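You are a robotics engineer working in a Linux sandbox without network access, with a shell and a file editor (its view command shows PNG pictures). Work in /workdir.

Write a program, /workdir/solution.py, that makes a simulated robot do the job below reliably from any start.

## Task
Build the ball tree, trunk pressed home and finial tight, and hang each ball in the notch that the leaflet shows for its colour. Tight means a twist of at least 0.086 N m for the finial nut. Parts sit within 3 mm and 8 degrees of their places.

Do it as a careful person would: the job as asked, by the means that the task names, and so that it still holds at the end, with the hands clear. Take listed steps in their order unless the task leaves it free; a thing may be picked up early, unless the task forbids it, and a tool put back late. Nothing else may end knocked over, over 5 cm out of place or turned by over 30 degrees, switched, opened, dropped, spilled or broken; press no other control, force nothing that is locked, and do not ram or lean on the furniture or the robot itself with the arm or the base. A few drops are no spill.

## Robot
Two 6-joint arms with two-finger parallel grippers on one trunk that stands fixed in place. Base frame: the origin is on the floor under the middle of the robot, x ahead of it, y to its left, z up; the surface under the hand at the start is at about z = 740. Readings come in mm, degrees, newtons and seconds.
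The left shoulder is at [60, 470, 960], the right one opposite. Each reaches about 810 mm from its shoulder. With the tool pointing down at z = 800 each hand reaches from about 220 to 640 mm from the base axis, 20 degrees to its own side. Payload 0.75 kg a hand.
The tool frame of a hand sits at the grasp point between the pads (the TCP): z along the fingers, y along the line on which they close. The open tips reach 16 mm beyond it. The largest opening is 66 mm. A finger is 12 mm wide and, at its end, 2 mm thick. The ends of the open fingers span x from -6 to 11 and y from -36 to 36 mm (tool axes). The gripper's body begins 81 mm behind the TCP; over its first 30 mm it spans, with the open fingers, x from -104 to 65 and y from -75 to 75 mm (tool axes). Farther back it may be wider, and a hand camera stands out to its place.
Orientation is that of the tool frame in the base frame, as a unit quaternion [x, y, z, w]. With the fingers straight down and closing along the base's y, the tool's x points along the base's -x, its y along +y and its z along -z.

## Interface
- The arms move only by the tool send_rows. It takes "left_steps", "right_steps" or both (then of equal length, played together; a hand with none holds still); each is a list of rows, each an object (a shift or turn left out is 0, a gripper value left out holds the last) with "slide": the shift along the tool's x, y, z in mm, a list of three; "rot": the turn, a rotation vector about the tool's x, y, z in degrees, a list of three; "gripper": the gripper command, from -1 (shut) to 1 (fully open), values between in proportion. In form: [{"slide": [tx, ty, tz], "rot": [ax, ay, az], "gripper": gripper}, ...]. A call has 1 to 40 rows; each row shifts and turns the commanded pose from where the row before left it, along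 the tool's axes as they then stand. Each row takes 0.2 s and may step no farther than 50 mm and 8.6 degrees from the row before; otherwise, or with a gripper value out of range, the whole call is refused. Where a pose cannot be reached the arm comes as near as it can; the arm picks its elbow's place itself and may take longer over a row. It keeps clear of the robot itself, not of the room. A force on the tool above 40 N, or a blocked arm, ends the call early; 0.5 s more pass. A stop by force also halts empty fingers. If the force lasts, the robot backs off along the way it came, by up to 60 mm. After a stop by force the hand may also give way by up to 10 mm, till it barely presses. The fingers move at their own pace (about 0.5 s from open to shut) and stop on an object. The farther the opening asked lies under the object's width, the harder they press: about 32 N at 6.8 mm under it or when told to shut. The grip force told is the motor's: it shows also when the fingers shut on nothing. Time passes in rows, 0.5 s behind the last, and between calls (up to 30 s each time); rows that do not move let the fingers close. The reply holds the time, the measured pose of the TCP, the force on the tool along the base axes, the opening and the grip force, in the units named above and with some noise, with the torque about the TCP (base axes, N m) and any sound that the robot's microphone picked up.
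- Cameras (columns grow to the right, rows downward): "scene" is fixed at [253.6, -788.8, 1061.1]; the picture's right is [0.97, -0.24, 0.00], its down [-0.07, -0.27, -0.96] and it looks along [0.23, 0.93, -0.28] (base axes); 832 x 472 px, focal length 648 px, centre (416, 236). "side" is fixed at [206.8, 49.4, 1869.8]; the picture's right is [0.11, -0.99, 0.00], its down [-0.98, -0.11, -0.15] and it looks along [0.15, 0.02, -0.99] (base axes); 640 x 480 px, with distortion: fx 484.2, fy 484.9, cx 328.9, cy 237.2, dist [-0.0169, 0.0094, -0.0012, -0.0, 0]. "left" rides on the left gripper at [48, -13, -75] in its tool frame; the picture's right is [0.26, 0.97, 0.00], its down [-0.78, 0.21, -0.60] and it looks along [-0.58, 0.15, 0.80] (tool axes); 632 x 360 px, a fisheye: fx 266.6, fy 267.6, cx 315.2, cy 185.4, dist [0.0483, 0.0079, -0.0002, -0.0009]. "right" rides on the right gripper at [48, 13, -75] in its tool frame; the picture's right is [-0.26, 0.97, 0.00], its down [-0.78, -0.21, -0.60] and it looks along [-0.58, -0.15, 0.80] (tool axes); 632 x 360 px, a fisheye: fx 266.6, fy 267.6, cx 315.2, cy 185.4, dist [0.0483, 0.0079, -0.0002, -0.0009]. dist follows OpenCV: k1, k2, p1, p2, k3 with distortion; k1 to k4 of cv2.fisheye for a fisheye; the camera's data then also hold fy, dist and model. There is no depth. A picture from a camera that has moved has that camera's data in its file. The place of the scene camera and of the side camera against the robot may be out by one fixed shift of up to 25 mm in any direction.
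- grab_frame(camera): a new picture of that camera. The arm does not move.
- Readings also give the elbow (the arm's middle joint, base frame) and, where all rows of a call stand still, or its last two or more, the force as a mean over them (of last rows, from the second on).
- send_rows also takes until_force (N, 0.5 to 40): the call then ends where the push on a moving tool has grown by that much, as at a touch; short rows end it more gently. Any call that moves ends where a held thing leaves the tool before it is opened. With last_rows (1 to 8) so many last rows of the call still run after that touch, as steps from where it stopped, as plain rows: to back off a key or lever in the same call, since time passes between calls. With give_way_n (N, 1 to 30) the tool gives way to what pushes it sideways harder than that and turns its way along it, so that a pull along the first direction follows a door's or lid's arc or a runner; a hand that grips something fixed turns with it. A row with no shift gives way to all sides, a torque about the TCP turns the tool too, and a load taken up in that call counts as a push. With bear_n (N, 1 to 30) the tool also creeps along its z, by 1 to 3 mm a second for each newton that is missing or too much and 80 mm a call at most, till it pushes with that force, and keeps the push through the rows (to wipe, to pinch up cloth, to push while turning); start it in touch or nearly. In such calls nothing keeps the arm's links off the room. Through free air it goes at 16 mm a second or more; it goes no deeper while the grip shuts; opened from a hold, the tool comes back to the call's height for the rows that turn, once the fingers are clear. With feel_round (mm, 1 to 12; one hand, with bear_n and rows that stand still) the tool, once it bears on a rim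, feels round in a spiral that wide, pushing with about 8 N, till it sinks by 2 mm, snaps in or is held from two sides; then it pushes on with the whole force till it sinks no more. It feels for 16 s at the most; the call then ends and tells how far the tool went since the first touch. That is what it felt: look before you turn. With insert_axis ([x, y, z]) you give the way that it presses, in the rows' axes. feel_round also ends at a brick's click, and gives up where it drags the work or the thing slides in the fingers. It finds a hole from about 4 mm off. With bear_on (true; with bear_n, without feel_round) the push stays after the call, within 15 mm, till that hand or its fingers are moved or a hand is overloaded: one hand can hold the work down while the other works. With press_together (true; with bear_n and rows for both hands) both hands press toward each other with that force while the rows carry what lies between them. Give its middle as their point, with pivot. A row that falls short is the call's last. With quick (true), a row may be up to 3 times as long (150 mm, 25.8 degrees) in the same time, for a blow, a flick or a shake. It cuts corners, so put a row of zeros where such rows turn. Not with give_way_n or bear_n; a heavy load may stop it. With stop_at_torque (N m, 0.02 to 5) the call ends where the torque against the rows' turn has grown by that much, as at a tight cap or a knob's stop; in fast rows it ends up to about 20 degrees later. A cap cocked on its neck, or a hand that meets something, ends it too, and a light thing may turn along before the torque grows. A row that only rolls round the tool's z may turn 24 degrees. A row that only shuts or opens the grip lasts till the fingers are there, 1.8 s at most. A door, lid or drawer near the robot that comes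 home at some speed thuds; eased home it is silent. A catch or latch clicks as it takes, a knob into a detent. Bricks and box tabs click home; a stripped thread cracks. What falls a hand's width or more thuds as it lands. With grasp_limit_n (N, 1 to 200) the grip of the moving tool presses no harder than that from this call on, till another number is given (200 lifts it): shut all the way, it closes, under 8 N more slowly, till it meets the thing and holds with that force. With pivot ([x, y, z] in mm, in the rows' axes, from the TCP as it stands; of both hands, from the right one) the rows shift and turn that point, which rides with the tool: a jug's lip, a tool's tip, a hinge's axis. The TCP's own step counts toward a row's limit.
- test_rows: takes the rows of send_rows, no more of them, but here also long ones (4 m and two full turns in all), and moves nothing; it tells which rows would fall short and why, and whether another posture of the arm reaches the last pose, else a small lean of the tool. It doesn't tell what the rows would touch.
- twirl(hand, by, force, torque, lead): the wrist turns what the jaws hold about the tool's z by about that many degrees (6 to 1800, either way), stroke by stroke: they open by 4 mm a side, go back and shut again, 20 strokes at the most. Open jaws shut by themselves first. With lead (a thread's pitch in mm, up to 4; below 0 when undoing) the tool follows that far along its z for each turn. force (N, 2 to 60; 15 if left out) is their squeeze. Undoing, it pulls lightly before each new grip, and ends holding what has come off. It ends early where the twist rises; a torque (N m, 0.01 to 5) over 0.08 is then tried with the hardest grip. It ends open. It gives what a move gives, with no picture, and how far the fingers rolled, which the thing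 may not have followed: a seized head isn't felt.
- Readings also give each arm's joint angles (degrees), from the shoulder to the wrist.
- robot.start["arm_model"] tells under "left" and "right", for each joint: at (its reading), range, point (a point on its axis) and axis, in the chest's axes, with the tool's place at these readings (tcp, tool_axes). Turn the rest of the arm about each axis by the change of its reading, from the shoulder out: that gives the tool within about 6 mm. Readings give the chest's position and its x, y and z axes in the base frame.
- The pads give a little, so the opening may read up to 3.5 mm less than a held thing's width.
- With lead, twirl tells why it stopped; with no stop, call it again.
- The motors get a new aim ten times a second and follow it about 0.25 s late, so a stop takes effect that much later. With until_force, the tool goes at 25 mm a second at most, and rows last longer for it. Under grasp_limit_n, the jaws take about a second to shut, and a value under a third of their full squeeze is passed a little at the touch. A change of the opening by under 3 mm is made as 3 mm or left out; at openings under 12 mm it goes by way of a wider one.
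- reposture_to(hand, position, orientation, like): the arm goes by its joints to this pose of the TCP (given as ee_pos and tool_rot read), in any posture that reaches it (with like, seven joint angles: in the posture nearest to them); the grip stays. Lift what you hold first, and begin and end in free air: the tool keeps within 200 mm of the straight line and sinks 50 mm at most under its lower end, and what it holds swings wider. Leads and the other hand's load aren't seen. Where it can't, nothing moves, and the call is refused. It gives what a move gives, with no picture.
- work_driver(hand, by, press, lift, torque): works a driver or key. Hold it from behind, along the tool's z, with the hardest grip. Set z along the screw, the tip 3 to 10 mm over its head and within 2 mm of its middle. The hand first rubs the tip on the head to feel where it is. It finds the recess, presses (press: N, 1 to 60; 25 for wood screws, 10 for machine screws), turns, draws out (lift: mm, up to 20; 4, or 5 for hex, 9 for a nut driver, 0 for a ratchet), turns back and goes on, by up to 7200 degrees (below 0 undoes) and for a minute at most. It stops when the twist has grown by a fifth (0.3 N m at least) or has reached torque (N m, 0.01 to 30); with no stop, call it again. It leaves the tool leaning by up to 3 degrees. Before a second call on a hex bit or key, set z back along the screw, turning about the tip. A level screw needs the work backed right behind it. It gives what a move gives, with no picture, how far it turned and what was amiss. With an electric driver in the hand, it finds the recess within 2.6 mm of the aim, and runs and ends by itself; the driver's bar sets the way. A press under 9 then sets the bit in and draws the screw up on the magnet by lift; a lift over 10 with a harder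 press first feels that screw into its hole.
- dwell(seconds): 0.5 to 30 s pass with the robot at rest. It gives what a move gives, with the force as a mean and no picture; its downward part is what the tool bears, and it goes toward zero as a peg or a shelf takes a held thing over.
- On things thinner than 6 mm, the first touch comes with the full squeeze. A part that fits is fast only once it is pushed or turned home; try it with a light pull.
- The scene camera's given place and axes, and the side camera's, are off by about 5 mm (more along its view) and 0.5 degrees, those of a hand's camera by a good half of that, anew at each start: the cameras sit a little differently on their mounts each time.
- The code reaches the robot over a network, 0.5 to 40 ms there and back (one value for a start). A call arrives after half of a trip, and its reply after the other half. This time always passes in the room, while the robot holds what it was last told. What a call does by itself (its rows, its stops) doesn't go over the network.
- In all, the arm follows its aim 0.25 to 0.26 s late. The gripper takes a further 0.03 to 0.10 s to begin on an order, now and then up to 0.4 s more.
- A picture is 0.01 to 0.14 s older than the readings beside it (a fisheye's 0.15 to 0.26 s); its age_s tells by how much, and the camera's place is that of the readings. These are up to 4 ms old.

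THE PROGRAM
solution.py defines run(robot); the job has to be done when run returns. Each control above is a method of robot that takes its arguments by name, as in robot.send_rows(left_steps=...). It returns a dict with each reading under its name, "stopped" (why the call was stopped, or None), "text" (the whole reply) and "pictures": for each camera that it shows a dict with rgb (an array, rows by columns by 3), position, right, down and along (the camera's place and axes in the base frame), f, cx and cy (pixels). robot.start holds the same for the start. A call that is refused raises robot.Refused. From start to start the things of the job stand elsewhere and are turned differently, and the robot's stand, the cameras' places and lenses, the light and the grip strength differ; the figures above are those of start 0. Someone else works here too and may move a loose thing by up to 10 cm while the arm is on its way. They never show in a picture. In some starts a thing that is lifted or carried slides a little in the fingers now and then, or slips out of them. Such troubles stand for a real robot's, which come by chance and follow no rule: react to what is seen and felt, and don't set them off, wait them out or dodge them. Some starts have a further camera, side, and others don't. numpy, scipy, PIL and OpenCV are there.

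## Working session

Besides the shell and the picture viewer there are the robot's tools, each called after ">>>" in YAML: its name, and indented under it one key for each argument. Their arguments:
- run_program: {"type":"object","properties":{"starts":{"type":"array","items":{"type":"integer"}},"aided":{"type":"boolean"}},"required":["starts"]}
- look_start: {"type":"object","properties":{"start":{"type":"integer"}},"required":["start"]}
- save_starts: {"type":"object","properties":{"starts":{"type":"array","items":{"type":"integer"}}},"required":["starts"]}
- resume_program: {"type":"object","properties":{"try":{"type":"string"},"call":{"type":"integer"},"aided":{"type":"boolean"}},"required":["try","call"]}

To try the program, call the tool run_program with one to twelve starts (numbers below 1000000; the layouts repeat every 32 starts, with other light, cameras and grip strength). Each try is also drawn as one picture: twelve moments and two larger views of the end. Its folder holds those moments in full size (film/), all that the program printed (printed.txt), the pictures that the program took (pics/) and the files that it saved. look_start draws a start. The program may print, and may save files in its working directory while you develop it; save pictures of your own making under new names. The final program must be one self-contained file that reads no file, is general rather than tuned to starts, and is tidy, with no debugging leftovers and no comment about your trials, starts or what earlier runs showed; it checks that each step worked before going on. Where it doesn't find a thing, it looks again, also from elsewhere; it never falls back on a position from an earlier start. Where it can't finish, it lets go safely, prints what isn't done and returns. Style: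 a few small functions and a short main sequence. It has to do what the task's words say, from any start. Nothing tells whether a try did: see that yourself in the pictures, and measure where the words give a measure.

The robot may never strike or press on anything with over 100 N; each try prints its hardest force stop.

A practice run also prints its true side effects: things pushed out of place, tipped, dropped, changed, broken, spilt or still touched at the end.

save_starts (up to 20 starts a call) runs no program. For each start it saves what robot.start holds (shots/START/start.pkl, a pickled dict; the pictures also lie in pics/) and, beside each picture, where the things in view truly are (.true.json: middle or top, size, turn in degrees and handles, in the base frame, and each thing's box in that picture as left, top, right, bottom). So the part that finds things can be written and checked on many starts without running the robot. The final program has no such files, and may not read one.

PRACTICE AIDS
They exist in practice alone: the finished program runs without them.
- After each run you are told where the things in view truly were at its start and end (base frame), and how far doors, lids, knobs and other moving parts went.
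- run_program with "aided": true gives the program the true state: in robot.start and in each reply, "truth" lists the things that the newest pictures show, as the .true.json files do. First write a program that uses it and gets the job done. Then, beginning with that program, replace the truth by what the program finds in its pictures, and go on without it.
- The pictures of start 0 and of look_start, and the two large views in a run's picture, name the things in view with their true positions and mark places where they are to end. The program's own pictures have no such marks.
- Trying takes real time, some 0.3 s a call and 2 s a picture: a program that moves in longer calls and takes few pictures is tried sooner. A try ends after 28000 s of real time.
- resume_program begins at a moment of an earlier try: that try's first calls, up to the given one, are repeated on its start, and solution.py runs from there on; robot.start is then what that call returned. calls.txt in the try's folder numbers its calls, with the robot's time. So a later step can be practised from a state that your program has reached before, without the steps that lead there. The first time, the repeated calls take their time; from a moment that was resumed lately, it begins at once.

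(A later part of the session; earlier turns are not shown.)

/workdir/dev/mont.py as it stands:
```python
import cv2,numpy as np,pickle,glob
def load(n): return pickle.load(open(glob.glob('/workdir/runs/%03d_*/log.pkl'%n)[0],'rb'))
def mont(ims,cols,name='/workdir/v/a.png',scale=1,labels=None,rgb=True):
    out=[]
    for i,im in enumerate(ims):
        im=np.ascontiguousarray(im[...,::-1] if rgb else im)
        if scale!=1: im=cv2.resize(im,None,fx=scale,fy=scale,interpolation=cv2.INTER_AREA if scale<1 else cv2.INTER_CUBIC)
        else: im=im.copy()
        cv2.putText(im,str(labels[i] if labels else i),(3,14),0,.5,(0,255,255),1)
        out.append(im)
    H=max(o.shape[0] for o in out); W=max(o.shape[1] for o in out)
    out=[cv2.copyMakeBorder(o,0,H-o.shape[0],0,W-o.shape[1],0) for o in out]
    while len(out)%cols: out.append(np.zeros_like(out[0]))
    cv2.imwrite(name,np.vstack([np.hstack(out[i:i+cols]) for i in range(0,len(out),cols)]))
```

```bash
cd /workdir; cat src/55_scene.py src/60_plan.py
```

```text
# ---------------------------------------------------------------- what is known of the table

# Views from above all things: x and y of the point looked at; turn from the bearing, lean and roll of the tool.
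SURVEY = {"left": [(300, 620, -20, -10, 0), (560, 620, -10, 10, 0), (640, 400, 0, 20, 0), (430, 430, 60, 0, 30),
                   (280, 330, 0, -15, 0), (460, 250, -70, 25, 0), (460, 200, 0, 20, -70), (640, 150, 0, 25, 0),
                   (460, 150, -60, 0, -30), (440, 100, 50, 25, 0), (440, 100, 0, 20, 70), (300, 80, 0, -5, 0),
                   (420, -60, 0, 15, 0)],
          "right": [(280, -300, 0, -15, 0), (560, -300, 0, 10, 0), (420, -200, 60, 0, 30), (400, -150, 70, 25, 0),
                    (400, -100, 0, 20, 70), (600, -80, 0, 25, 0), (400, -80, -60, 0, -30), (400, -50, -50, 25, 0),
                    (400, -50, 0, 20, -70), (280, -60, 0, -5, 0), (440, 100, 0, 20, 0)]}
UNSEEN = [brick([200, -700, 955], [800, 900, 955], 15), brick([200, 750, 955], [800, 750, 1400], 15)]
PARTS = [ARM, ARM, BEAD, BEAD] + 2 * BALL_KINDS + [NUT]


def survey_views(hand, room, look):
    """Takes views of all the table that a hand can see, from other sides than last time, and parks it."""
    views, twist = [], next(hand.twists)
    for x, y, swing, lean, roll in SURVEY[hand.side]:
        target = np.array([x, y, TABLE])
        poses = hand.facing(target, downward(hand.bearing(target) + swing + twist, lean, roll), np.arange(300, 500, 15.0))
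        poses = poses[(hand.slack(poses) > 6) & (hand.gaps(poses, OPEN, room) > 20)]
        if len(poses):
            hand.travel(poses[0], room)
            views.append(look(hand))
    hand.park(room)
    return views


class Scene:
    """The hands and the things. The first views from above also calibrate the hands."""

    def __init__(self, hands):
        self.hands, self.things, self.stale, self.troubled = hands, [], False, False
        self.top = (GRID[..., 0] < 740) & (abs(GRID[..., 1] - 180) < 560)
        views = self.first_views()
        self.base, self.board = self.add(BASE, views), self.add(BOARD, views)
        calibrate([sighting for view in views for thing in self.things for sighting in self.glimpse(view, thing)])
        for view in views:
            view.place()
        self.block = self.add(BLOCK, views)
        self.trunk = Thing(TRUNK, self.block.pose)
        self.trunk.give_to(self.block)
        self.trunk.seat = socket(self.block), 0
        self.things.append(self.trunk)
        self.top, self.walls = table_top(views, self.things)
        for kind in PARTS:
            self.add(kind, views)
        fits = [(view, thing, Fit([view], thing.own_outline, thing.pose, [3, 3, 1, .5, .5, 2], (6, 4, 2, 2)))
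                for view in views for thing in self.things if thing is not self.trunk and shows(view, thing) > .7]
        calibrate([sighting for sighting in fits if sighting[2].score > .72])

    def first_views(self):
        views, room = [], Room(UNSEEN)
        for hand in self.hands:
            hand.track(np.linspace(hand.q, hand.raised(hand.q, 1000), 5))
            hand.park(room)
        for hand in self.hands:
            own = survey_views(hand, room, Hand.look)
            learn_table_tones(hand, own)
            views += own
        return views

    def add(self, kind, views):
        place, yaw, likeness = search(kind, views, self.top, self.things)
        if likeness < .25:
            raise Trouble("no %s is to be seen" % kind.name)
        self.things.append(Thing(kind, locate(kind, best_views(views, place), place, yaw).pose))
        return self.things[-1]

    @staticmethod
    def glimpse(view, thing):
        """A sighting of a thing in a view whose place is only roughly known, or none."""
        if shows(view, thing) < .6:
            return []
        place, yaw, _ = search(thing.kind, [view], around(thing.middle, 70))
        fit = locate(thing.kind, [view], place, yaw)
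        fit = Fit([view], thing.kind.shape, fit.pose, [9, 9, 9, 3, 3, 3])
        period = 90 if thing.kind is BASE else 180
        laps = np.round(heading(axis(inverse(thing.pose) @ fit.pose, 0)) / period)
        fit = Fit([view], thing.kind.shape, fit.pose @ about(Z, -laps * period), [3, 3, 3, 1, 1, 1], (3, 2))
        return [(view, thing, fit)] if fit.score > .7 and fit.seen > .6 else []

    @property
    def bare(self):
        """Whether the tree has no arms yet."""
        return len(self.base.parts) < 2

    def loose(self, *kinds):
        """The things of these kinds that are on the table, from the one nearest to the tree."""
        return sorted((thing for thing in self.things if thing.kind in kinds and not thing.holder),
                      key=lambda thing: norm(thing.middle - self.base.middle))

    def room(self, without=(), floor=TABLE, aim=None):
        """The obstacles. Those that are large, on the tree or aimed at are known exactly."""
        things = [thing for thing in self.things if thing not in without and not thing.root.holder]
        exact = [thing for thing in things
                 if thing is aim or thing.kind in SUPPORTS or thing.holder and thing.kind not in BALL_KINDS]
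        return Room([self.walls] + [thing.points for thing in things if thing not in exact],
                    [thing.points for thing in exact], floor)

    def make_way_for(self, hand):
        for other in self.hands:
            if other is not hand and not other.parked:
                other.park(self.room())

    def go(self, hand, pose, opening=None, aim=None):
        self.make_way_for(hand)
        hand.travel(pose, self.room(aim=aim), opening)


# ---------------------------------------------------------------- planning a move

APPROACH, LIFT = 45, 32
LOWER_ARM, LOWER_BEAD, UPPER_ARM, UPPER_BEAD, NUT_LOOSE, NUT_TIGHT = 103, 126, 149, 172, 207, 201.5
ALL_ROUND = np.arange(0, 360, 7.5)


class Grips:
    """Tool poses, in a thing's frame, that pinch it at a point along one of some lines, so deep in the fingers.

    A heavy thing needs the elbow bent: in a stretched arm its friction reads as a force, which stops the move.
    """

    def __init__(self, point, lines, depth, width, opening, force=200, cost=0, swings=ALL_ROUND, off_centre=2, bend=0):
        across = frame(np.array(lines, float), -Z + 1e-3 * X) @ about(X, 90) @ about(Y, 90)
        self.poses = product(shift(point), across, about(Y, swings), shift([-off_centre, 0, -depth]))
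        self.point, self.width, self.opening, self.force, self.cost, self.bend = point, width, opening, force, cost, bend


def ring_lines(rolls):
    return np.concatenate([axis(about(X, rolls), 1) * side for side in (-1, 1)])


SHANK_GRIPS = Grips(Z * 130, spokes(4), 6, 10, 36)
PRESS_GRIPS = Grips(Z * 135, spokes(4), 6, 10, 36, swings=range(-16, 17, 8))
SHALLOW_SHANK_GRIPS = Grips(Z * 110, spokes(4), 12, 10, 36, cost=30)
BARE_TREE_GRIPS = Grips(Z * 135, spokes(4), 6, 10, 36, swings=range(-32, 33, 8), bend=72)
HALF_TREE_GRIPS = Grips(Z * 175, spokes(4), 6, 10, 36, swings=range(-32, 33, 8), bend=72)
TREE_GRIPS = Grips(Z * UPPER_BEAD, spokes(24), 6, 40, 58, swings=range(-24, 25, 8), bend=72)
HUB_GRIPS = Grips(Z * 2, [Y, -Y], 11.5, 26, 44)
SLANTED_HUB_GRIPS = Grips(Z * 3, axis(about(X, [-16, -8, 8, 16, 164, 172, 188, 196]), 1), 14, 26, 38, cost=30)
BEAD_GRIPS = Grips(0 * Z, spokes(24), 6, 40, 58)
NUT_GRIPS = Grips(0 * Z, spokes(24), 8, 26, 44)
NUT_END_GRIPS = Grips(Z * 3.5, [Z, -Z], 13, 35, 48, cost=20)
NUT_TOP_GRIPS = Grips(0 * Z, spokes(24), 8, 26, 44, swings=0, off_centre=0)
RING_GRIPS = Grips(0 * Z, ring_lines([-30, -15, 0, 15, 30]), 6, 29.5, 46, 16)
SHALLOW_RING_GRIPS = Grips(0 * Z, ring_lines([-30, -15, 0, 15, 30]), 12, 29.5, 46, 16, cost=30)
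SPHERE_GRIPS = Grips(-Z * RING_UP, axis(product(about(Z, range(0, 360, 15)), about(Y, range(-60, 61, 20))), 0), 7, 42, 58,
                     20, cost=10)
HANDLES = {TRUNK: [SHANK_GRIPS, SHALLOW_SHANK_GRIPS], ARM: [HUB_GRIPS, SLANTED_HUB_GRIPS], BEAD: [BEAD_GRIPS],
           NUT: [NUT_GRIPS, NUT_END_GRIPS], **dict.fromkeys(BALL_KINDS, [RING_GRIPS, SHALLOW_RING_GRIPS, SPHERE_GRIPS])}


class Places:
    """Poses at which a thing may be let go: any of the sites, in the holder's frame, with any of the turns.

    The entry lists offsets from the site, in its frame, through which the lead point of the thing comes in, in steps
    as long as the paces. The second offset is the mouth. The thing may be stopped only within the leeway of an offset.
    If the holder keeps the thing, the place is its seat.
    """

    def __init__(self, holder, sites, turns, entry, handles, costs=0, lead=0 * Z, leeway=8, paces=(6, 2.5, 9), keeps=True):
        self.holder, self.sites, self.turns, self.entry = holder, product(sites), product(turns), np.array(entry, float)
        self.handles, self.lead, self.leeway, self.paces, self.keeps = handles, lead, leeway, paces, keeps and holder
        self.costs = np.broadcast_to(costs, (len(self.sites), len(self.turns)))

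    def site(self, index):
        return (self.holder.pose if self.holder else np.eye(4)) @ self.sites[index]

    def way_in(self, index, tool):
        """The poses along the entry for a tool pose that is given in the site's frame."""
        return self.site(index)[..., None, :, :] @ shift(self.entry) @ tool[..., None, :, :]


Plan = collections.namedtuple("Plan", "cost hand grips grip places site turn")


def lean_cost(poses):
    return np.interp(angle(axis(poses, 2), -Z), [0, 38, 61, 72], [0, 15, 48, 120], right=np.inf)


def effort(hand, poses, grips):
    """How awkward the poses are for a hand; infinite where it cannot reach."""
    slack, stretch = hand.slack(poses), np.maximum(grips.bend - hand.joints(poses)[..., 2], 0)
    costs = lean_cost(poses) + 1.5 * np.maximum(18 - slack, 0) + 1.5 * stretch + hand.dislike(poses)
    return np.where(slack > .5, costs, np.inf)


def free_along(hand, paths, opening, room):
    """The least gap along each path of poses; negative where a path is blocked."""
    gaps = np.full(len(paths), 6.0)
    for k in range(paths.shape[1]):
        alive = gaps > 0
        gaps[alive] = np.minimum(gaps[alive], hand.clearance(paths[alive, k], opening, room, 3, 6) - 1)
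    return gaps


def way_out(thing):
    """The shifts that take a thing out of where it is."""
    if not thing.seat:
        return np.array([Z * LIFT])
    places, index = thing.seat
    out = placed(places.site(index), places.entry[0]) - at(thing.pose)
    return np.array([out * Z, out])


def grip_costs(hand, pose, grips, room, exits=np.zeros((0, 3))):
    """The cost of each grip on a thing at this pose; infinite where the hand cannot come in and leave."""
    tools = pose @ grips.poses
    costs = effort(hand, tools, grips)
    alive = np.isfinite(costs)
    backs = tools[alive, None] @ shift(np.outer([0, 15, 30, APPROACH], -Z))
    gaps = free_along(hand, backs, grips.opening, room)
    paths = np.concatenate([backs, shift(exits) @ tools[alive, None]], 1)
    costs[alive] = np.where(gaps > 0, effort(hand, paths, grips).max(1) + grips.cost + 6 - gaps, np.inf)
    return costs


def best_put(scene, thing, hand, grips, holds, hold_costs, places):
    """The cheapest plan that takes a thing to one of the places with one of the given holds, or None."""
    tools = places.turns @ holds[:, None]
    hopes = (hold_costs[:, None] + places.costs.min(0) + lean_cost(tools)).ravel()
    g, m = np.unravel_index(np.argsort(hopes)[:min(np.isfinite(hopes).sum(), 200_000 // len(places.sites))], tools.shape[:2])
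    n, k = np.nonzero(np.isfinite(places.costs[:, m]))
    g, m = g[k], m[k]
    ends = places.site(n) @ tools[g, m]
    efforts = effort(hand, ends, grips)
    costs = hold_costs[g] + places.costs[n, m] + efforts + .03 * abs(hand.joints(ends) - hand.q).sum(-1)
    host = [part for part in places.holder.family if part.kind not in BALL_KINDS] if places.holder else []
    room, load_room = scene.room(thing.family), scene.room(thing.family + host, floor=0)
    order = np.argsort(costs)[:np.isfinite(costs).sum()]
    for i in np.array_split(order, len(order) // 150 + 1):
        paths = places.way_in(n[i], tools[g[i], m[i]])
        backs = paths[:, -1:] @ shift(np.outer([0, 20, APPROACH], -Z))
        costs[i] += effort(hand, np.concatenate([paths, backs], 1), grips).max(1) - efforts[i]
        gaps = free_along(hand, backs, grips.opening, room)
        alive = (gaps > 0) & np.isfinite(costs[i])
        i, paths, gaps = i[alive], paths[alive], gaps[alive]
        steps = np.concatenate([paths[:, 1:], paths[:, 1:] / 2 + paths[:, :-1] / 2, paths[:, :1]], 1)
        gaps = np.minimum(gaps, free_along(hand, steps, grips.width, room))
        loads = placed(paths @ inverse(holds[g[i]])[:, None], thing.bulk)
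        gaps = np.minimum(gaps, load_room.distance(loads, 12).min((1, 2), initial=6) - 1)
        if (gaps > 0).any():
            totals = np.where(gaps > 0, costs[i] + 6 - gaps, np.inf)
            j = totals.argmin()
            return Plan(totals[j], hand, grips, holds[g[i[j]]], places, n[i[j]], places.turns[m[i[j]]])


def plan_move(scene, thing, places):
    """The cheapest plan that takes a thing to the places, with its present grip if it is held; or None."""
    plans = []
    for hand, grips in itertools.product(scene.hands, places.handles):
        if thing.holder is hand and hand.grips is grips:
            plans.append(best_put(scene, thing, hand, grips, inverse(thing.local)[None], np.zeros(1), places))
        elif thing.holder not in scene.hands:
            room = scene.room(aim=thing)
            costs = grip_costs(hand, thing.pose, grips, room, way_out(thing))
            keep = np.isfinite(costs)
            plans.append(best_put(scene, thing, hand, grips, grips.poses[keep], costs[keep], places))
    return min(filter(None, plans), key=lambda plan: plan.cost, default=None)


# ---------------------------------------------------------------- the places

INNER, OUTER, BAR_TIP, NOTCH_DEPTH = 70, 122, 140, 1


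def socket(holder):
    return Places(holder, np.eye(4), about(Z, range(0, 360, 90)), np.outer([55, TENON + 7, TENON - 8, 3], Z), HANDLES[TRUNK],
                  lead=-Z * TENON, leeway=3)


def on_trunk(base, height, half, turns, grips):
    """The place for a part that is threaded on the trunk. It is let go as low as the stud allows."""
    lows = np.array([STUD_TOP + 20, STUD_TOP + 5, SHANK_TOP - 10, max(STUD_TOP - 82, height - half + 1)])
    entry = np.outer(lows + half - height, Z)
    return Places(base, shift(Z * height), turns, entry, [grips], lead=-Z * half, leeway=3)


def on_stud(base):
    return Places(base, shift(Z * NUT_LOOSE), about(Z, ALL_ROUND), np.outer([28, 11, -1], Z), [NUT_TOP_GRIPS],
                  lead=-Z * 14, leeway=3)


def notch(arm, side, radius):
    """The place of a ball that hangs at this radius from the trunk. It may be threaded on a little askew."""
    yaws, pitches, rolls = np.array(list(itertools.product((-5, 0, 5), range(-21, 22, 7), range(-30, 31, 10)))).T
    turns = product(about(Z, yaws) @ about(Y, pitches) @ about(X, rolls), about(Z, [0, 180]))
    entry = [[BAR_TIP + 22 - radius, 0, 11.5], [BAR_TIP - 5 - radius, 0, 11.5], [0, 0, 11.5], [0, 0, 2.5]]
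    return Places(arm, about(Z, side) @ shift([radius, 0, NOTCH_DEPTH - RING_BORE]), turns, entry, [RING_GRIPS],
                  np.repeat(3 * abs(yaws) + .7 * abs(pitches) + 1.3 * abs(rolls), 2), paces=(6, 6, 2.5))


def free_spots(scene, thing, radius, step=30):
    """Points on the table with a free circle of this radius round them."""
    inland = cv2.distanceTransform(np.pad(scene.top.astype(np.uint8), 1), cv2.DIST_L2, 3)[1:-1, 1:-1] * CELL
    every = slice(None, None, int(step / CELL))
    spots = GRID[every, every][inland[every, every] > radius + 20]
    others = np.concatenate([other.points for other in scene.things if other not in thing.family])
    return spots[cKDTree(others * FLAT).query(spots * FLAT)[0] > radius]


def remoteness(hand, points):
    reach = hand.range(points)
    return .1 * abs(reach - 400) + .4 * np.maximum(reach - 540, 0) + .5 * np.maximum(290 - points[..., 0], 0)


def tilts(angles):
    turns = [about(Z, np.arange(0, 360, 15)) if not tilt else
             product(about(Z, np.arange(0, 360, 15)), turn(spokes(8) * tilt)) for tilt in angles]
    return np.concatenate(turns)


def on_table(scene, thing, spots, level, turns, costs):
    turns = turns @ shift(-thing.kind.middle)
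    costs = costs + np.where(norm((spots - at(thing.rest)) * FLAT) < 40, np.inf, 0)[:, None]
    return Places(None, shift(spots + Z * level), turns, np.outer([35, 8, -.5], Z), HANDLES[thing.kind], costs,
                  thing.kind.middle)


def in_holes(scene, ball, holder, holes, bore, angles):
    """The places of a ball that stands in one of the holes of the board or the block."""
    sites, turns = shift(holes + Z * np.sqrt(BALL ** 2 - bore ** 2)), tilts(angles)
    where = placed(holder.pose, holes)
    taken = np.min([norm((where - other.middle) * FLAT) for other in scene.things if other is not holder], 0) < 35
    costs = np.where(taken, np.inf, remoteness(scene.hands[0], where))[:, None] + angle(axis(turns, 2), Z)
    return Places(holder, sites, turns @ shift(-ball.kind.middle), np.outer([40, 14, 1], Z), HANDLES[ball.kind], costs,
                  ball.kind.middle, keeps=False)


def upright_stopovers(scene, thing):
    """Places where the thing stands upright and the left hand can take it well."""
    if thing.kind is TRUNK:
        return [socket(scene.block)]
    ball, left = thing.kind in BALL_KINDS, scene.hands[0]
    spots = free_spots(scene, thing, 45 if thing.kind is not ARM else 25)
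    spots = spots[(left.range(spots) < 640) & (norm((spots - scene.base.middle) * FLAT) > (230 if ball else 0))]
    turns = tilts([0, 8, 16] if thing.kind is NUT else [0])
    costs = remoteness(left, spots)[:, None] + angle(axis(turns, 2), Z) + 25 * ball
    found = [on_table(scene, thing, spots, TAIL if ball else thing.kind.level, turns, costs)]
    if ball:
        found += [in_holes(scene, thing, scene.board, BOARD_HOLES, 10.8, [0, 7, 14]),
                  in_holes(scene, thing, scene.block, np.zeros((1, 3)), 7.2, [0, 5])]
    return found


def lying_stopovers(scene, thing):
    """Places where the thing lies as it does now, but so that a hand can come from the end that is to be on top."""
    if angle(axis(thing.rest, 2), Z) < 45:
        return []
    spots = free_spots(scene, thing, 62 if thing.kind is not TRUNK else 110, 45)
    turns = about(Z, np.arange(0, 360, 15)) @ put_at(thing.rest, 0 * Z)
    tools = shift(spots + Z * 20)[:, None] @ downward(heading(-axis(turns, 2)), 50)
    costs = np.full(tools.shape[:2], 200.0)
    for hand, extra in zip(scene.hands, (0, 15)):
        alive = hand.slack(tools) > 10
        clear = hand.clearance(tools[alive], OPEN, scene.room([thing], floor=0), limit=12) > 10
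        costs[alive] = np.minimum(costs[alive], np.where(clear, extra + remoteness(hand, at(tools[alive])), 200))
    return [on_table(scene, thing, spots, placed(thing.rest, thing.kind.middle)[2] - TABLE, turns, costs)]


def station_costs(scene, spots, yaws):
    """How hard it is for the left hand to work round the tree at these spots, with its lower arm at these yaws."""
    left = scene.hands[0]
    space = np.minimum(spots[:, 0] - Room.PLATFORM[0] + 30, cKDTree(scene.walls * FLAT).query(spots * FLAT)[0])
    reach = left.range(spots)
    costs = (np.interp(reach, [0, 280, 360, 420, 490, 620, 900], [2000, 40, 0, 0, 35, 200 if scene.bare else 3000, 9000])
             + np.interp(space, [0, 195, 250], [2000, 55, 0]))[:, None]
    best = left.bearing(spots) + np.interp(reach, [450, 550], [60, 45])
    costs = costs + 1.5 * abs((yaws - best[:, None] + 90) % 180 - 90)
    for thing in scene.things:
        if thing.kind in BALL_KINDS and not thing.holder and not scene.bare:
            costs += .5 * np.maximum(235 - norm((thing.middle - spots) * FLAT), 0)[:, None]
        elif thing.kind in (ARM, BEAD, NUT) and not thing.holder:
            offsets = np.sort(abs(placed(about(Z, -yaws), thing.middle - spots)[..., :2])).swapaxes(0, 1)
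            costs += 4 * np.maximum(105 - norm((offsets - [0, BAR_TIP]).clip(0)), 0)
    return costs


def stations(scene, grips):
    """The places for the tree. While it is bare, the table is crowded and it had best stay about where it is."""
    here, yaws = scene.base.middle * FLAT + Z * TABLE, np.arange(0, 360, 5)
    spots = np.r_[[here], free_spots(scene, scene.base, 84, 15)]
    costs = station_costs(scene, spots, yaws) + (.6 if scene.bare else .03) * norm(spots - here)[:, None]
    return Places(None, shift(spots + Z * BASE_HIGH), about(Z, yaws), np.outer([20, 9, -2], Z), [grips],
                  np.where(costs < costs.min() + 80, costs, np.inf))


def cheapest_plan(scene, thing, choices):
    return min(filter(None, (plan_move(scene, thing, places) for places in choices)), key=lambda plan: plan.cost,
               default=None)


def next_move(scene, thing, goals):
    """A plan that takes a thing to one of the goals, or else to where it can be taken up better; or None."""
    return (cheapest_plan(scene, thing, goals) or cheapest_plan(scene, thing, upright_stopovers(scene, thing))
            or cheapest_plan(scene, thing, lying_stopovers(scene, thing)))
```

```bash
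cd /workdir; awk -F'[][ ]' '$2>=320 && $2<=380' runs/037_start19/out.txt | cut -c1-200; echo; awk -F'[][ ]' '$2>=60 && $2<=150' runs/037_start24/out.txt | cut -c1-200; cat dev/tr.sh; cat dev/lib.py
```

```text
[326 605s]    creep [ 0.6  0.7 -0.2] n6 [-6.7  4.4  0.4] 
[334 612s]    load 0.69 max0.69/16 [-2.8 -1.9  2.1] 1.7deg w8.8 true+1+2-1 y-172 t1
[334 612s]   picked true+1+2-1 y-172 t1
[334 612s]  PUT base left BARE_TREE_GRIPS cost233 lean30>31 to table [585. 265. 768.] x20 z(0>0)
[335 615s] STOP stopped in row 7 (left hand): the force on the tool passed its limit at 40 N (the readings are from after the stop); the commanded pose is now the measured one [-9.8, 6.5, -1.7] [-1.5,
[335 615s] >> Trouble: the left hand was stopped.
[335 615s]  PUT base left BARE_TREE_GRIPS cost270 lean28>31 to table [585. 265. 768.] x20 z(0>0)
[338 618s]    load 0.67 max0.67/2 [-2.7 -1.2  1.9] 1.8deg w8.9 true+1+1-1 y-159 t0
[344 624s]    creep [-1.  -1.7 -0.2] n1 [ 16.3 -10.  -12.6] 
[353 632s]    creep [0.8 1.  8.7] n9 [ -1.7  -0.5 -13. ] STUCK
[363 648s]    locate base 0.61 [585.  268.7 768.1] x66 z(107>0)
[363 648s]    sight base 0.69/0.9 0.90/0.8 [ 0. -0. -0.] 0.1deg 
[363 648s]    found base [0.1 3.5 0.4] 1.4deg true-0+0-0 y-160 t0
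[363 648s]   examined base true-0+0-0 y-160 t0
[363 648s] BRING arm cpu89
[369 662s]    locate arm 0.86 [390.  348.6 747.5] x177 z(-51>0)
[369 662s]   examined arm true+1+0-0 y177 t0
[369 662s]  PICK arm left HUB_GRIPS cost20 lean15>15 to base [585.3 268.5 871.4] x19 z(3>0)
[372 671s]    sight arm 0.97/0.8 0.97/0.8 [-0.3  0.2 -0.2] 0.6deg 
[379 679s]    creep [-0.1 -0.4 -0.5] n6 [ 0.9 -0.6  0.7] 

[78 157s] SCENE [-0.5  0.4 -0.3 -1.  -2.9 -1.9 -0.2  0.   2.1 -1.1  1.   3.8  0.1  0.1 -0.1] [ 0.5  0.6 -0.3 -4.8  0.8 -1.1 -0.   0.3  1.9 -0.9  2.4 -2.   0.   0.1  0.3]
[84 199s]    locate red ball 0.88 [644.6 -27.1 807. ] x57 z(-99>1)
[84 199s]    share 0.78
[84 199s]   examined red ball true-4+12+2 y58 t0
[84 199s]  PICK red ball right RING_GRIPS cost177 lean41>38 to board [ 358.7 -195.5  821.2] x-45 z(-45>2)
[88 212s]    sight red ball 0.63/1.0 0.64/1.0 [-0.2  0.4 -1.3] 1.8deg 
[96 221s]    creep [-4.9 -2.2 -7.3] n7 [10.7  7.8 -1.7] 
[101 228s] >> Trouble: the fingers missed the red ball.
[109 245s]    locate red ball 0.33 [646.7 -78.4 792.2] x-156 z(-155>34)
[109 245s]    share 0.89
[109 245s]   examined red ball true+11+4-12 y26 t101
[109 245s]  PICK red ball right RING_GRIPS cost150 lean41>9 to board [ 358.7 -195.5  821.2] x-60 z(-45>2)
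[112 253s]    sight red ball 0.45/1.0 0.44/1.0 [ 1.2  0.2 -0.6] 0.6deg 
[119 261s]    creep [-0.  -0.  -0.6] n6 [-8.9 -5.7  1.6] 
[120 264s] >> Trouble: the fingers missed the red ball.
[129 285s]    locate base 0.98 [380.4 132.1 768.5] x7 z(26>0)
[129 285s]    sight base 0.98/0.8 0.97/0.8 [ 0.  0. -0.] 0.1deg 
[129 285s]    found base [-0.6  0.8  0.4] 1.9deg true-6+6-0 y-83 t0
[129 285s]   examined base true-6+6-0 y-83 t0
[129 285s] BRING trunk cpu42
[135 299s]    locate block 0.64 [554.1 399.  765.7] x10 z(-43>0)
[135 299s]    sight block 0.74/0.9 0.90/0.9 [-0. -0. -0.] 0.0deg 
[135 299s]    found block [-1.3 -0.3  0.1] 0.6deg true-10+8-0 y-79 t0
[135 299s]    entry 0.66 [0.  0.1 0.1]
[135 299s]   examined trunk true-10+8-0 y-79 t0
[135 299s]  PICK trunk left SHANK_GRIPS cost8 lean0>0 to base [380.4 132.1 768.5] x7 z(28>0)
[138 304s]    sight trunk 0.63/1.0 0.94/1.0 [ 0.3  0.4 -0.2] 0.2deg 
[145 312s]    creep [ 0.2 -1.8 -0.5] n6 [0.8 0.3 1.9] 
#!/bin/bash
# tr.sh RUN START [context lines]
grep -B${3:-5} ">>\|CRASH" /workdir/runs/$(printf %03d $1)_start$2/out.txt | cut -c1-${4:-170}
import glob,pickle,time,sys,os,json
for _f in sorted(glob.glob('/workdir/src/*.py')): exec(compile(open(_f).read(),_f,'exec'))
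from mont import mont
np.set_printoptions(suppress=True,precision=1,linewidth=200)
class Logged:
    def __init__(s,robot):
        s._r=robot; s.start=robot.start; s.Refused=robot.Refused; s._f=open('log.pk','wb'); s.n=0; s._w('start',{},robot.start); s.truth=robot.start.get('truth'); s.out=open('out.txt','w'); s.t=0
    def _w(s,name,k,r):
        r=dict(r); r['pictures']={c:dict(p,rgb=cv2.imencode('.png',p['rgb'])[1]) for c,p in r['pictures'].items()}
        pickle.dump((name,k,r),s._f); s._f.flush()
    def note(s,**k): pickle.dump(('note',k,{}),s._f)
    def say(s,*a): print('[%d]'%s.n,*a,file=s.out,flush=True)
    def __getattr__(s,name):
        def call(**k):
            r=getattr(s._r,name)(**k); s.n+=1; s._w(name,k,r); s.truth=r.get('truth') or s.truth; s.t=r.get('time',s.t)
            if r.get('stopped'): s.say('STOP',r['stopped'])
            return r
        return call
def rundir(n): return glob.glob('/workdir/runs/%03d_*'%n)[0] if isinstance(n,int) else '/workdir/runs/%03d_start%d'%n
def loadlog(n):
    out=[]
    with open(rundir(n)+'/log.pk','rb') as f:
        while True:
            try: n,k,r=pickle.load(f)
            except EOFError: return out
            for p in r.get('pictures',{}).values(): p['rgb']=cv2.imdecode(p['rgb'],1)
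            out.append((n,k,r))
class Stub: pass
def views(n,cal=True):
    L=loadlog(n); rb=Stub(); rb.start=L[0][2]; H={h:Hand(rb,h) for h in SHOULDER}; out=[]; tag=''; last=L[0][2]; i=0
    for name,k,r in L[1:]:
        if name=='note':
            if 'cal' in k and cal: H[k['h']].errors=k['cal']
            tag=k.get('tag',tag); continue
        i+=1
        if name=='grab_frame':
            c=k['camera']; pic=r['pictures'][c]; v=View(pic,H[c])
            v.pic=pic; v.tag=tag; v.truth=r.get('truth'); v.last=last; v.n=i; v.cam=c; out.append(v)
        elif 'time' in r: last=r
    for v in out: v.place()
    return out
def overlay(v,items,scale=2,crop=None):
    im=cv2.resize(v.rgb.clip(0,255).astype(np.uint8),None,fx=scale,fy=scale,interpolation=cv2.INTER_CUBIC); U=[]
    for shape,pose in items:
        uv=v.project(placed(pose,shape(placed(inverse(pose),v.eye))[:,:3])); U.append(uv)
        for u in uv: cv2.circle(im,tuple(np.round(((u+.5)*scale-.5)*8).astype(int).clip(-99999,99999).tolist()),5,(255,0,255),-1,cv2.LINE_AA,3)
    if crop:
        U=np.concatenate(U); lo=np.clip(U.min(0)-crop,0,[600,330]); hi=np.maximum(U.max(0)+crop,lo+20); a=(lo*scale).astype(int); b=(hi*scale).astype(int); im=im[a[1]:b[1],a[0]:b[0]]
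    return im
def rect(v,o,a,b,ra,rb,s=8,grid=5):
    A=np.arange(ra[0]*s,ra[1]*s)/s; B=np.arange(rb[1]*s,rb[0]*s,-1)/s
    P=np.array(o,float)+A[None,:,None]*np.array(a)+B[:,None,None]*np.array(b)
    im=cv2.remap(v.pic['rgb'],v.project(P).astype(np.float32),None,cv2.INTER_CUBIC)
    for x in range(int(np.ceil(ra[0]/grid))*grid,ra[1],grid):
        for y in range(int(np.ceil(rb[0]/grid))*grid,rb[1],grid): cv2.circle(im,(int((x-ra[0])*s),int((rb[1]-y)*s)),2 if x%(4*grid)==0 and y%(4*grid)==0 else 1,(255,0,255) if x and y else (0,255,0),-1)
    return im
def brief(T,*names):
    return '; '.join('%s %s y%d t%d'%(t['name'],np.int_(t['centre']),t['yaw'],t['tilt']) for t in T or [] if any(n in t['name'] for n in names))
def show(p): return '%s x%.1f z(%.0f>%.1f)'%(at(p),heading(axis(p,0)),heading(axis(p,2)),angle(axis(p,2),Z))
TRUTH0=json.load(open('/workdir/truth0.json'))
def true_things(T):
    """things at their true poses (lying balls: the sphere only roughly)"""
    out=[]
    for t in T:
        n=t['name']; c=np.array(t['centre']); R=about(Z,t['yaw'])
        if n=='tree base': out.append(Thing(BASE,shift(c+Z*14)@R))
        if n=='ball board': out.append(Thing(BOARD,shift(c+Z*10)@R@about(Z,90)))
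        if n=='tree trunk':
            out.append(Thing(TRUNK,shift(c-Z*90)@R))
            if c[2]<857: out.append(Thing(BLOCK,shift(c-Z*90)@R))
        if n=='notched arm': out.append(Thing(ARM,shift(c)@R))
        if n=='green bead': out.append(Thing(BEAD,shift(c)@R))
        if n=='finial nut': out.append(Thing(NUT,shift(c)@R@about(Y,t['tilt'])@shift(-Z*3.5)))
        if n.endswith(' ball'):
            R=R@(about(X,t['tilt']) if 80<t['tilt']<104 else about(Y,t['tilt'])); out.append(Thing(BALLS[n.split()[0]],shift(c)@R@shift(Z*27)))
    return out
class Replay:
    """answers the first n calls from a log, then hands over to the robot"""
    def __init__(s,log,n,robot=None):
        s.L=[l for l in loadlog(log) if l[0]!='note']; s.start=s.L[0][2]; s.n=n; s.i=0; s.robot=robot; s.Refused=robot.Refused if robot else KeyError; s.warned=False
    def __getattr__(s,name):
        def call(**k):
            if s.i>=s.n:
                if s.robot is None: raise SystemExit('log ends')
                return getattr(s.robot,name)(**k)
            s.i+=1; n,k0,r=s.L[s.i]
            if n!=name: raise SystemExit('call %d differs: %s, was %s'%(s.i,name,n))
            if repr(k)!=repr(k0) and not s.warned: s.warned=True; print('call %d has other arguments'%s.i)
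            return r
        return call
LOGS=[(23,0),(23,13)]+[(24,s) for s in (1,2,5,9,14,15,17,23,25,28)]
def calviews(n):
    V=views(n); C=pickle.load(open('/workdir/dev/cal.pk','rb'))
    for v in V: v.hand.errors=C[n[1],v.cam].copy(); v.place()
    return V,true_things(TRUTH0[str(n[1])])
def logged_survey(n):
    V,T=calviews(n); S=[v for v in V if v.tag in('survey','cal')]
    for h in SHOULDER:
        vs=[v for v in S if v.cam==h]; learn_table_tones(vs[0].hand,vs)
    return V,S,T
KINDS={k.name:k for k in [BASE,BOARD,BLOCK,TRUNK,ARM,BEAD,NUT]+BALL_KINDS}
_LOGS={}
def rawlog(n):
    if n not in _LOGS:
        out=[]
        with open(rundir(n)+'/log.pk','rb') as f:
            while True:
                try: out.append(pickle.load(f))
                except (EOFError,pickle.UnpicklingError): break
        _LOGS[n]=out
    return _LOGS[n]
def frame_at(n,call):
    """the scene as the program knew it just before the picture of this call (or the next one)"""
    L=rawlog(n); rb=Stub(); rb.start=L[0][2]; sc=Scene.__new__(Scene); sc.hands=[Hand(rb,h) for h in SHOULDER]; sc.stale=False; i=0; last=L[0][2]
    for name,k,r in L[1:]:
        if name=='note':
            if 'top' in k: sc.top,sc.walls=k['top'],k['walls']
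            if 'state' in k: st=k['state']
            i=k.get('offset',i)
            continue
        i+=1
        if name!='grab_frame': last=r if 'left_ee_pos' in r else last; continue
        if i>=call: break
    H={h.side:h for h in sc.hands}
    for h,d in zip(sc.hands,st['hands']): h.errors=d['errors']; h.table_tones=d['tones']; h.grips=globals().get(d['grips'][0]) if d['grips'] else None; h.read(last)
    sc.things=T=[Thing(KINDS[k_],loc) for k_,_,loc,_ in st['things']]
    for t,(_,ho,_,rest) in zip(T,st['things']):
        t.rest=rest
        if ho is not None: t.holder=H[ho] if isinstance(ho,str) else T[ho]; t.holder.parts.append(t)
    sc.base,sc.board,sc.block,sc.trunk=[[t for t in T if t.kind is k_][0] for k_ in (BASE,BOARD,BLOCK,TRUNK)]
    c=k['camera']; pic=dict(r['pictures'][c]); pic['rgb']=cv2.imdecode(pic['rgb'],1); v=View(pic,H[c]); v.pic=pic; v.truth=r.get('truth'); v.n=i
    return sc,v
def shots(n,calls,scale=1,cols=2,marks=True):
    ims=[];lab=[]
    for c in calls:
        sc,v=frame_at(n if not isinstance(c,tuple) else (n,c[0]),c if not isinstance(c,tuple) else c[1]); lab.append(str(c))
        im=cv2.resize(v.pic['rgb'],None,fx=scale,fy=scale,interpolation=cv2.INTER_CUBIC)
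        for t in sc.things if marks else []:
            for u in v.project(placed(t.pose,t.kind.shape(placed(inverse(t.pose),v.eye))[:,:3])): cv2.circle(im,tuple(np.round((u+.5)*scale-.5).astype(int).clip(-9999,9999).tolist()),0,(255,0,255),-1)
        ims.append(im)
    mont(ims,cols,labels=lab)
```

```bash
cd /workdir; cat src/70_look.py
```

```text
# ---------------------------------------------------------------- keeping track of things

WIDE = (14, 10, 7, 5, 3, 2, 2)
SLIDES = product(shift(np.outer([0, 2.5, 5, 8, -2.5], Z)), about(Y, [0, 4, -4]))
SLIPS = product(shift([0 * X, 6 * X, -6 * X, 6 * Z, 12 * Z]), about(Y, range(-60, 61, 12)))


def fit_moved(view, load, pivot, best, changes, margin):
    """A fit of a load that has moved in the fingers by one of the changes, if it beats the best so far by the margin."""
    fits = [Fit([view], load.outline, start, [3, .7, 3, 2, 6, 1], WIDE[1:], pivot)
            for start in pivot @ changes @ inverse(pivot) @ load.pose]
    return max([best] + [fit for fit in fits if fit.score > best.score + margin and fit.good.sum() > best.good.sum()],
               key=lambda fit: fit.score)


def refit_load(view, hand):
    """Finds how the load sits in the fingers. So long as its earlier edges are in place, it has not slid or turned."""
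    load = hand.load
    pivot = put_at(hand.pose, placed(load.pose, hand.grips.point))
    best = Fit([view], load.outline, load.pose, [2, .7, 2, .7, 1, .7], WIDE[2:], pivot)
    if not len(hand.marks) or Fit([view], lambda _: hand.marks, hand.pose, [.35] * 6, (2,)).match < .55:
        best = fit_moved(view, load, pivot, best, SLIDES, .06)
        if best.score < load.mark and hand.grips is not SPHERE_GRIPS:
            best = fit_moved(view, load, pivot, best, SLIPS, .15)
        elif best.score < .18:
            middle = sphere_centre([view], load.kind.colour, load.middle)
            best = locate_ball([view], load.kind.posed(middle, product(about(X, [0, 180]), BALL_POSTURES)))
    if best.score > load.mark - .1:
        load.pose = best.pose
    if best.score > load.mark:
        hand.marks = moved(best.rows[best.good > .5], load.local)


def look(hand):
    """A view in which the hand's load, if any, has been found and masked."""
    view = hand.look()
    if hand.load:
        if hand.width < hand.grips.width - 7:
            raise Trouble("the %s slipped out of the fingers" % hand.load.kind.name)
        refit_load(view, hand)
        for member in hand.load.family:
            draw_hull(view.hidden, view.project(member.points))
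    return view


def swing_arms(views, tree):
    """Finds how the arms are turned within their play on the trunk, which is taken to be midway between them."""
    arms, swings, yaws = [part for part in tree.parts if part.kind is ARM], np.array([0, 3, -3, 6, -6, 9, -9]), []
    for arm in arms:
        fits = [Fit(views, arm.own_outline, start, [.7, .7, .7, .3, .3, 2], WIDE[1:]) for start in arm.pose @ about(Z, swings)]
        best = fits[np.argmax([fit.good.sum() for fit in fits] - abs(swings))]
        yaws.append(heading(axis(inverse(tree.pose) @ best.pose, 0)))
    midway = np.mean([(yaw + 45) % 90 - 45 for yaw in yaws] or 0)
    tree.pose = tree.pose @ about(Z, midway)
    for arm, yaw in zip(arms, yaws):
        square = 90 * round((yaw - midway) / 90)
        arm.local = put_at(about(Z, np.clip(yaw - midway, square - 5, square + 5)), at(arm.local))


def sight(views, thing):
    """Corrects the pose of a thing, and of what it is part of. Tells whether it is where it should be."""
    root = thing.root
    if root.kind in SUPPORTS:
        root.level()
    spread = [3, 3, 2, .6, .6, 2] if root.kind in SUPPORTS else [3, 3, 1.5, 2, 2, 5]
    before, root.pose = root.pose, Fit(views, root.outline, root.pose, spread, WIDE).pose
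    swing_arms(views, root)
    if all(Fit(views, member.own_outline, member.pose, [.5] * 6, (3, 2)).match < member.kind.mark - .1
           for member in root.family if member is root or member.kind in (TRUNK, ARM)):
        root.pose = before
        return False
    return True


def find_again(views, support, allowed):
    """Finds a support that may have been shifted within the allowed cells, or turned. Tells whether it did."""
    support.level()
    place, yaw, _ = search(support.kind, views, allowed)
    place = at(locate(support.kind, views, place, yaw).pose)
    swings = np.arange(-90, 90, 6)
    starts = np.r_[[support.pose], put_at(about(Z, swings) @ support.pose, place)]
    fits = [Fit(views, support.outline, start, [3, 3, 2, .3, .3, 3], WIDE[1:6]) for start in starts]
    best = fits[np.argmax([fit.score for fit in fits] - np.r_[0, .03 + abs(swings) / 2000])]
    before, support.pose = support.pose, best.pose
    if sight(views, support):
        return True
    support.pose = before
    return False


def close_views(scene, point):
    """Two views of a point from different sides."""
    left, right = scene.hands
    hand, views = left if left.range(point) < max(640, right.range(point)) else right, []
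    for _ in range(2):
        scene.go(hand, hand.viewpoint(point, scene.room(), views), OPEN)
        views.append(look(hand))
    return views


def believed(views, thing, fit):
    if thing.kind in BALL_KINDS:
        return colour_share(views, thing.kind, placed(fit.pose, thing.kind.middle)) > .25
    return fit.score > thing.mark


def fit_on_entry(views, thing):
    """The best fit of a thing at its seat or anywhere on its way in."""
    places, site = thing.seat
    offsets = np.r_[places.entry[1:], [0 * Z]]
    offsets = np.concatenate([np.linspace(a, b, int(norm(b - a) / 5) + 2) for a, b in zip(offsets, offsets[1:])])
    points = placed(places.site(site), offsets * X + 2 * Z if thing.kind in BALL_KINDS else offsets)
    if thing.kind in BALL_KINDS:
        shares = colour_share(views, thing.kind, points + thing.kind.middle)
        points = points[shares >= .7 * shares.max()]
        return locate_ball(views, product(put_at(places.site(site), points), about(Z, [-15, 0, 15])))
    fits = [Fit(views, thing.outline, start, [1, 1, 2, 2, 2, 4], WIDE[3:]) for start in put_at(thing.pose, points)]
    return max(fits, key=lambda fit: fit.score - .002 * norm(at(fit.pose) - at(places.site(site))))


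def refit(scene, views, thing, radius=110):
    """Finds a thing on its seat, or else where it was; a round one also within the radius. Tells whether it did."""
    if thing.seat:
        fit = fit_on_entry(views, thing)
    elif thing.kind.colour == "wood":
        along = axis(thing.pose, 2 if thing.kind is TRUNK else 0)
        fit = locate(thing.kind, views, thing.middle, heading(along) if thing.kind in (ARM, TRUNK) else 0)
    else:
        others = [other for other in scene.things if other is not thing and other.kind is thing.kind]
        fit = locate(thing.kind, views, search(thing.kind, views, around(thing.middle, radius), others)[0])
    if not believed(views, thing, fit):
        return False
    thing.pose = thing.rest = fit.pose
    return True


def examine(scene, thing):
    """Finds the exact pose of a thing that is not held, and of the balls next to it."""
    point = placed(thing.pose, (thing.bulk.min(0) + thing.bulk.max(0)) / 2)
    views, root = close_views(scene, point), thing.root
    if root.kind in SUPPORTS and not find_again(views, root, around(root.middle, 130)):
        scene.stale = True
        raise Trouble("the %s is not where it was" % root.kind.name)
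    if thing.kind not in SUPPORTS and not refit(scene, views, thing):
        thing.give_to(None)
        thing.seat, scene.stale = None, True
        raise Trouble("the %s is not where it was" % thing.kind.name)
    for ball in scene.loose(*BALL_KINDS):
        if (ball is not thing and norm(ball.middle - point) < 130 and min(shows(view, ball) for view in views) > .7
                and colour_share(views, ball.kind, ball.middle) < .4):
            refit(scene, views, ball)


def look_again(scene):
    """Surveys the table anew, since something has moved."""
    views = []
    for hand in sorted(scene.hands, key=lambda hand: hand.parked):
        scene.make_way_for(hand)
        room = Room([scene.walls, brick([200, -700, 850], [800, 900, 850], 15)],
                    [thing.points for thing in scene.things if not thing.root.holder])
        views += survey_views(hand, room, look)
    known = []
    for support in scene.loose(*SUPPORTS):
        place = search(support.kind, views, scene.top & around(support.middle, 200), known)[0]
        find_again(best_views(views, place), support, around(place, 20))
        known += support.family
    loose = scene.loose(TRUNK, *PARTS)
    known += [thing for thing in loose if refit(scene, best_views(views, thing.middle), thing, 10)]
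    for thing in loose:
        if thing not in known:
            place, yaw, likeness = search(thing.kind, views, scene.top, known)
            if likeness > .25:
                thing.pose = thing.rest = locate(thing.kind, best_views(views, place), place, yaw).pose
                known.append(thing)
    scene.stale = False
```

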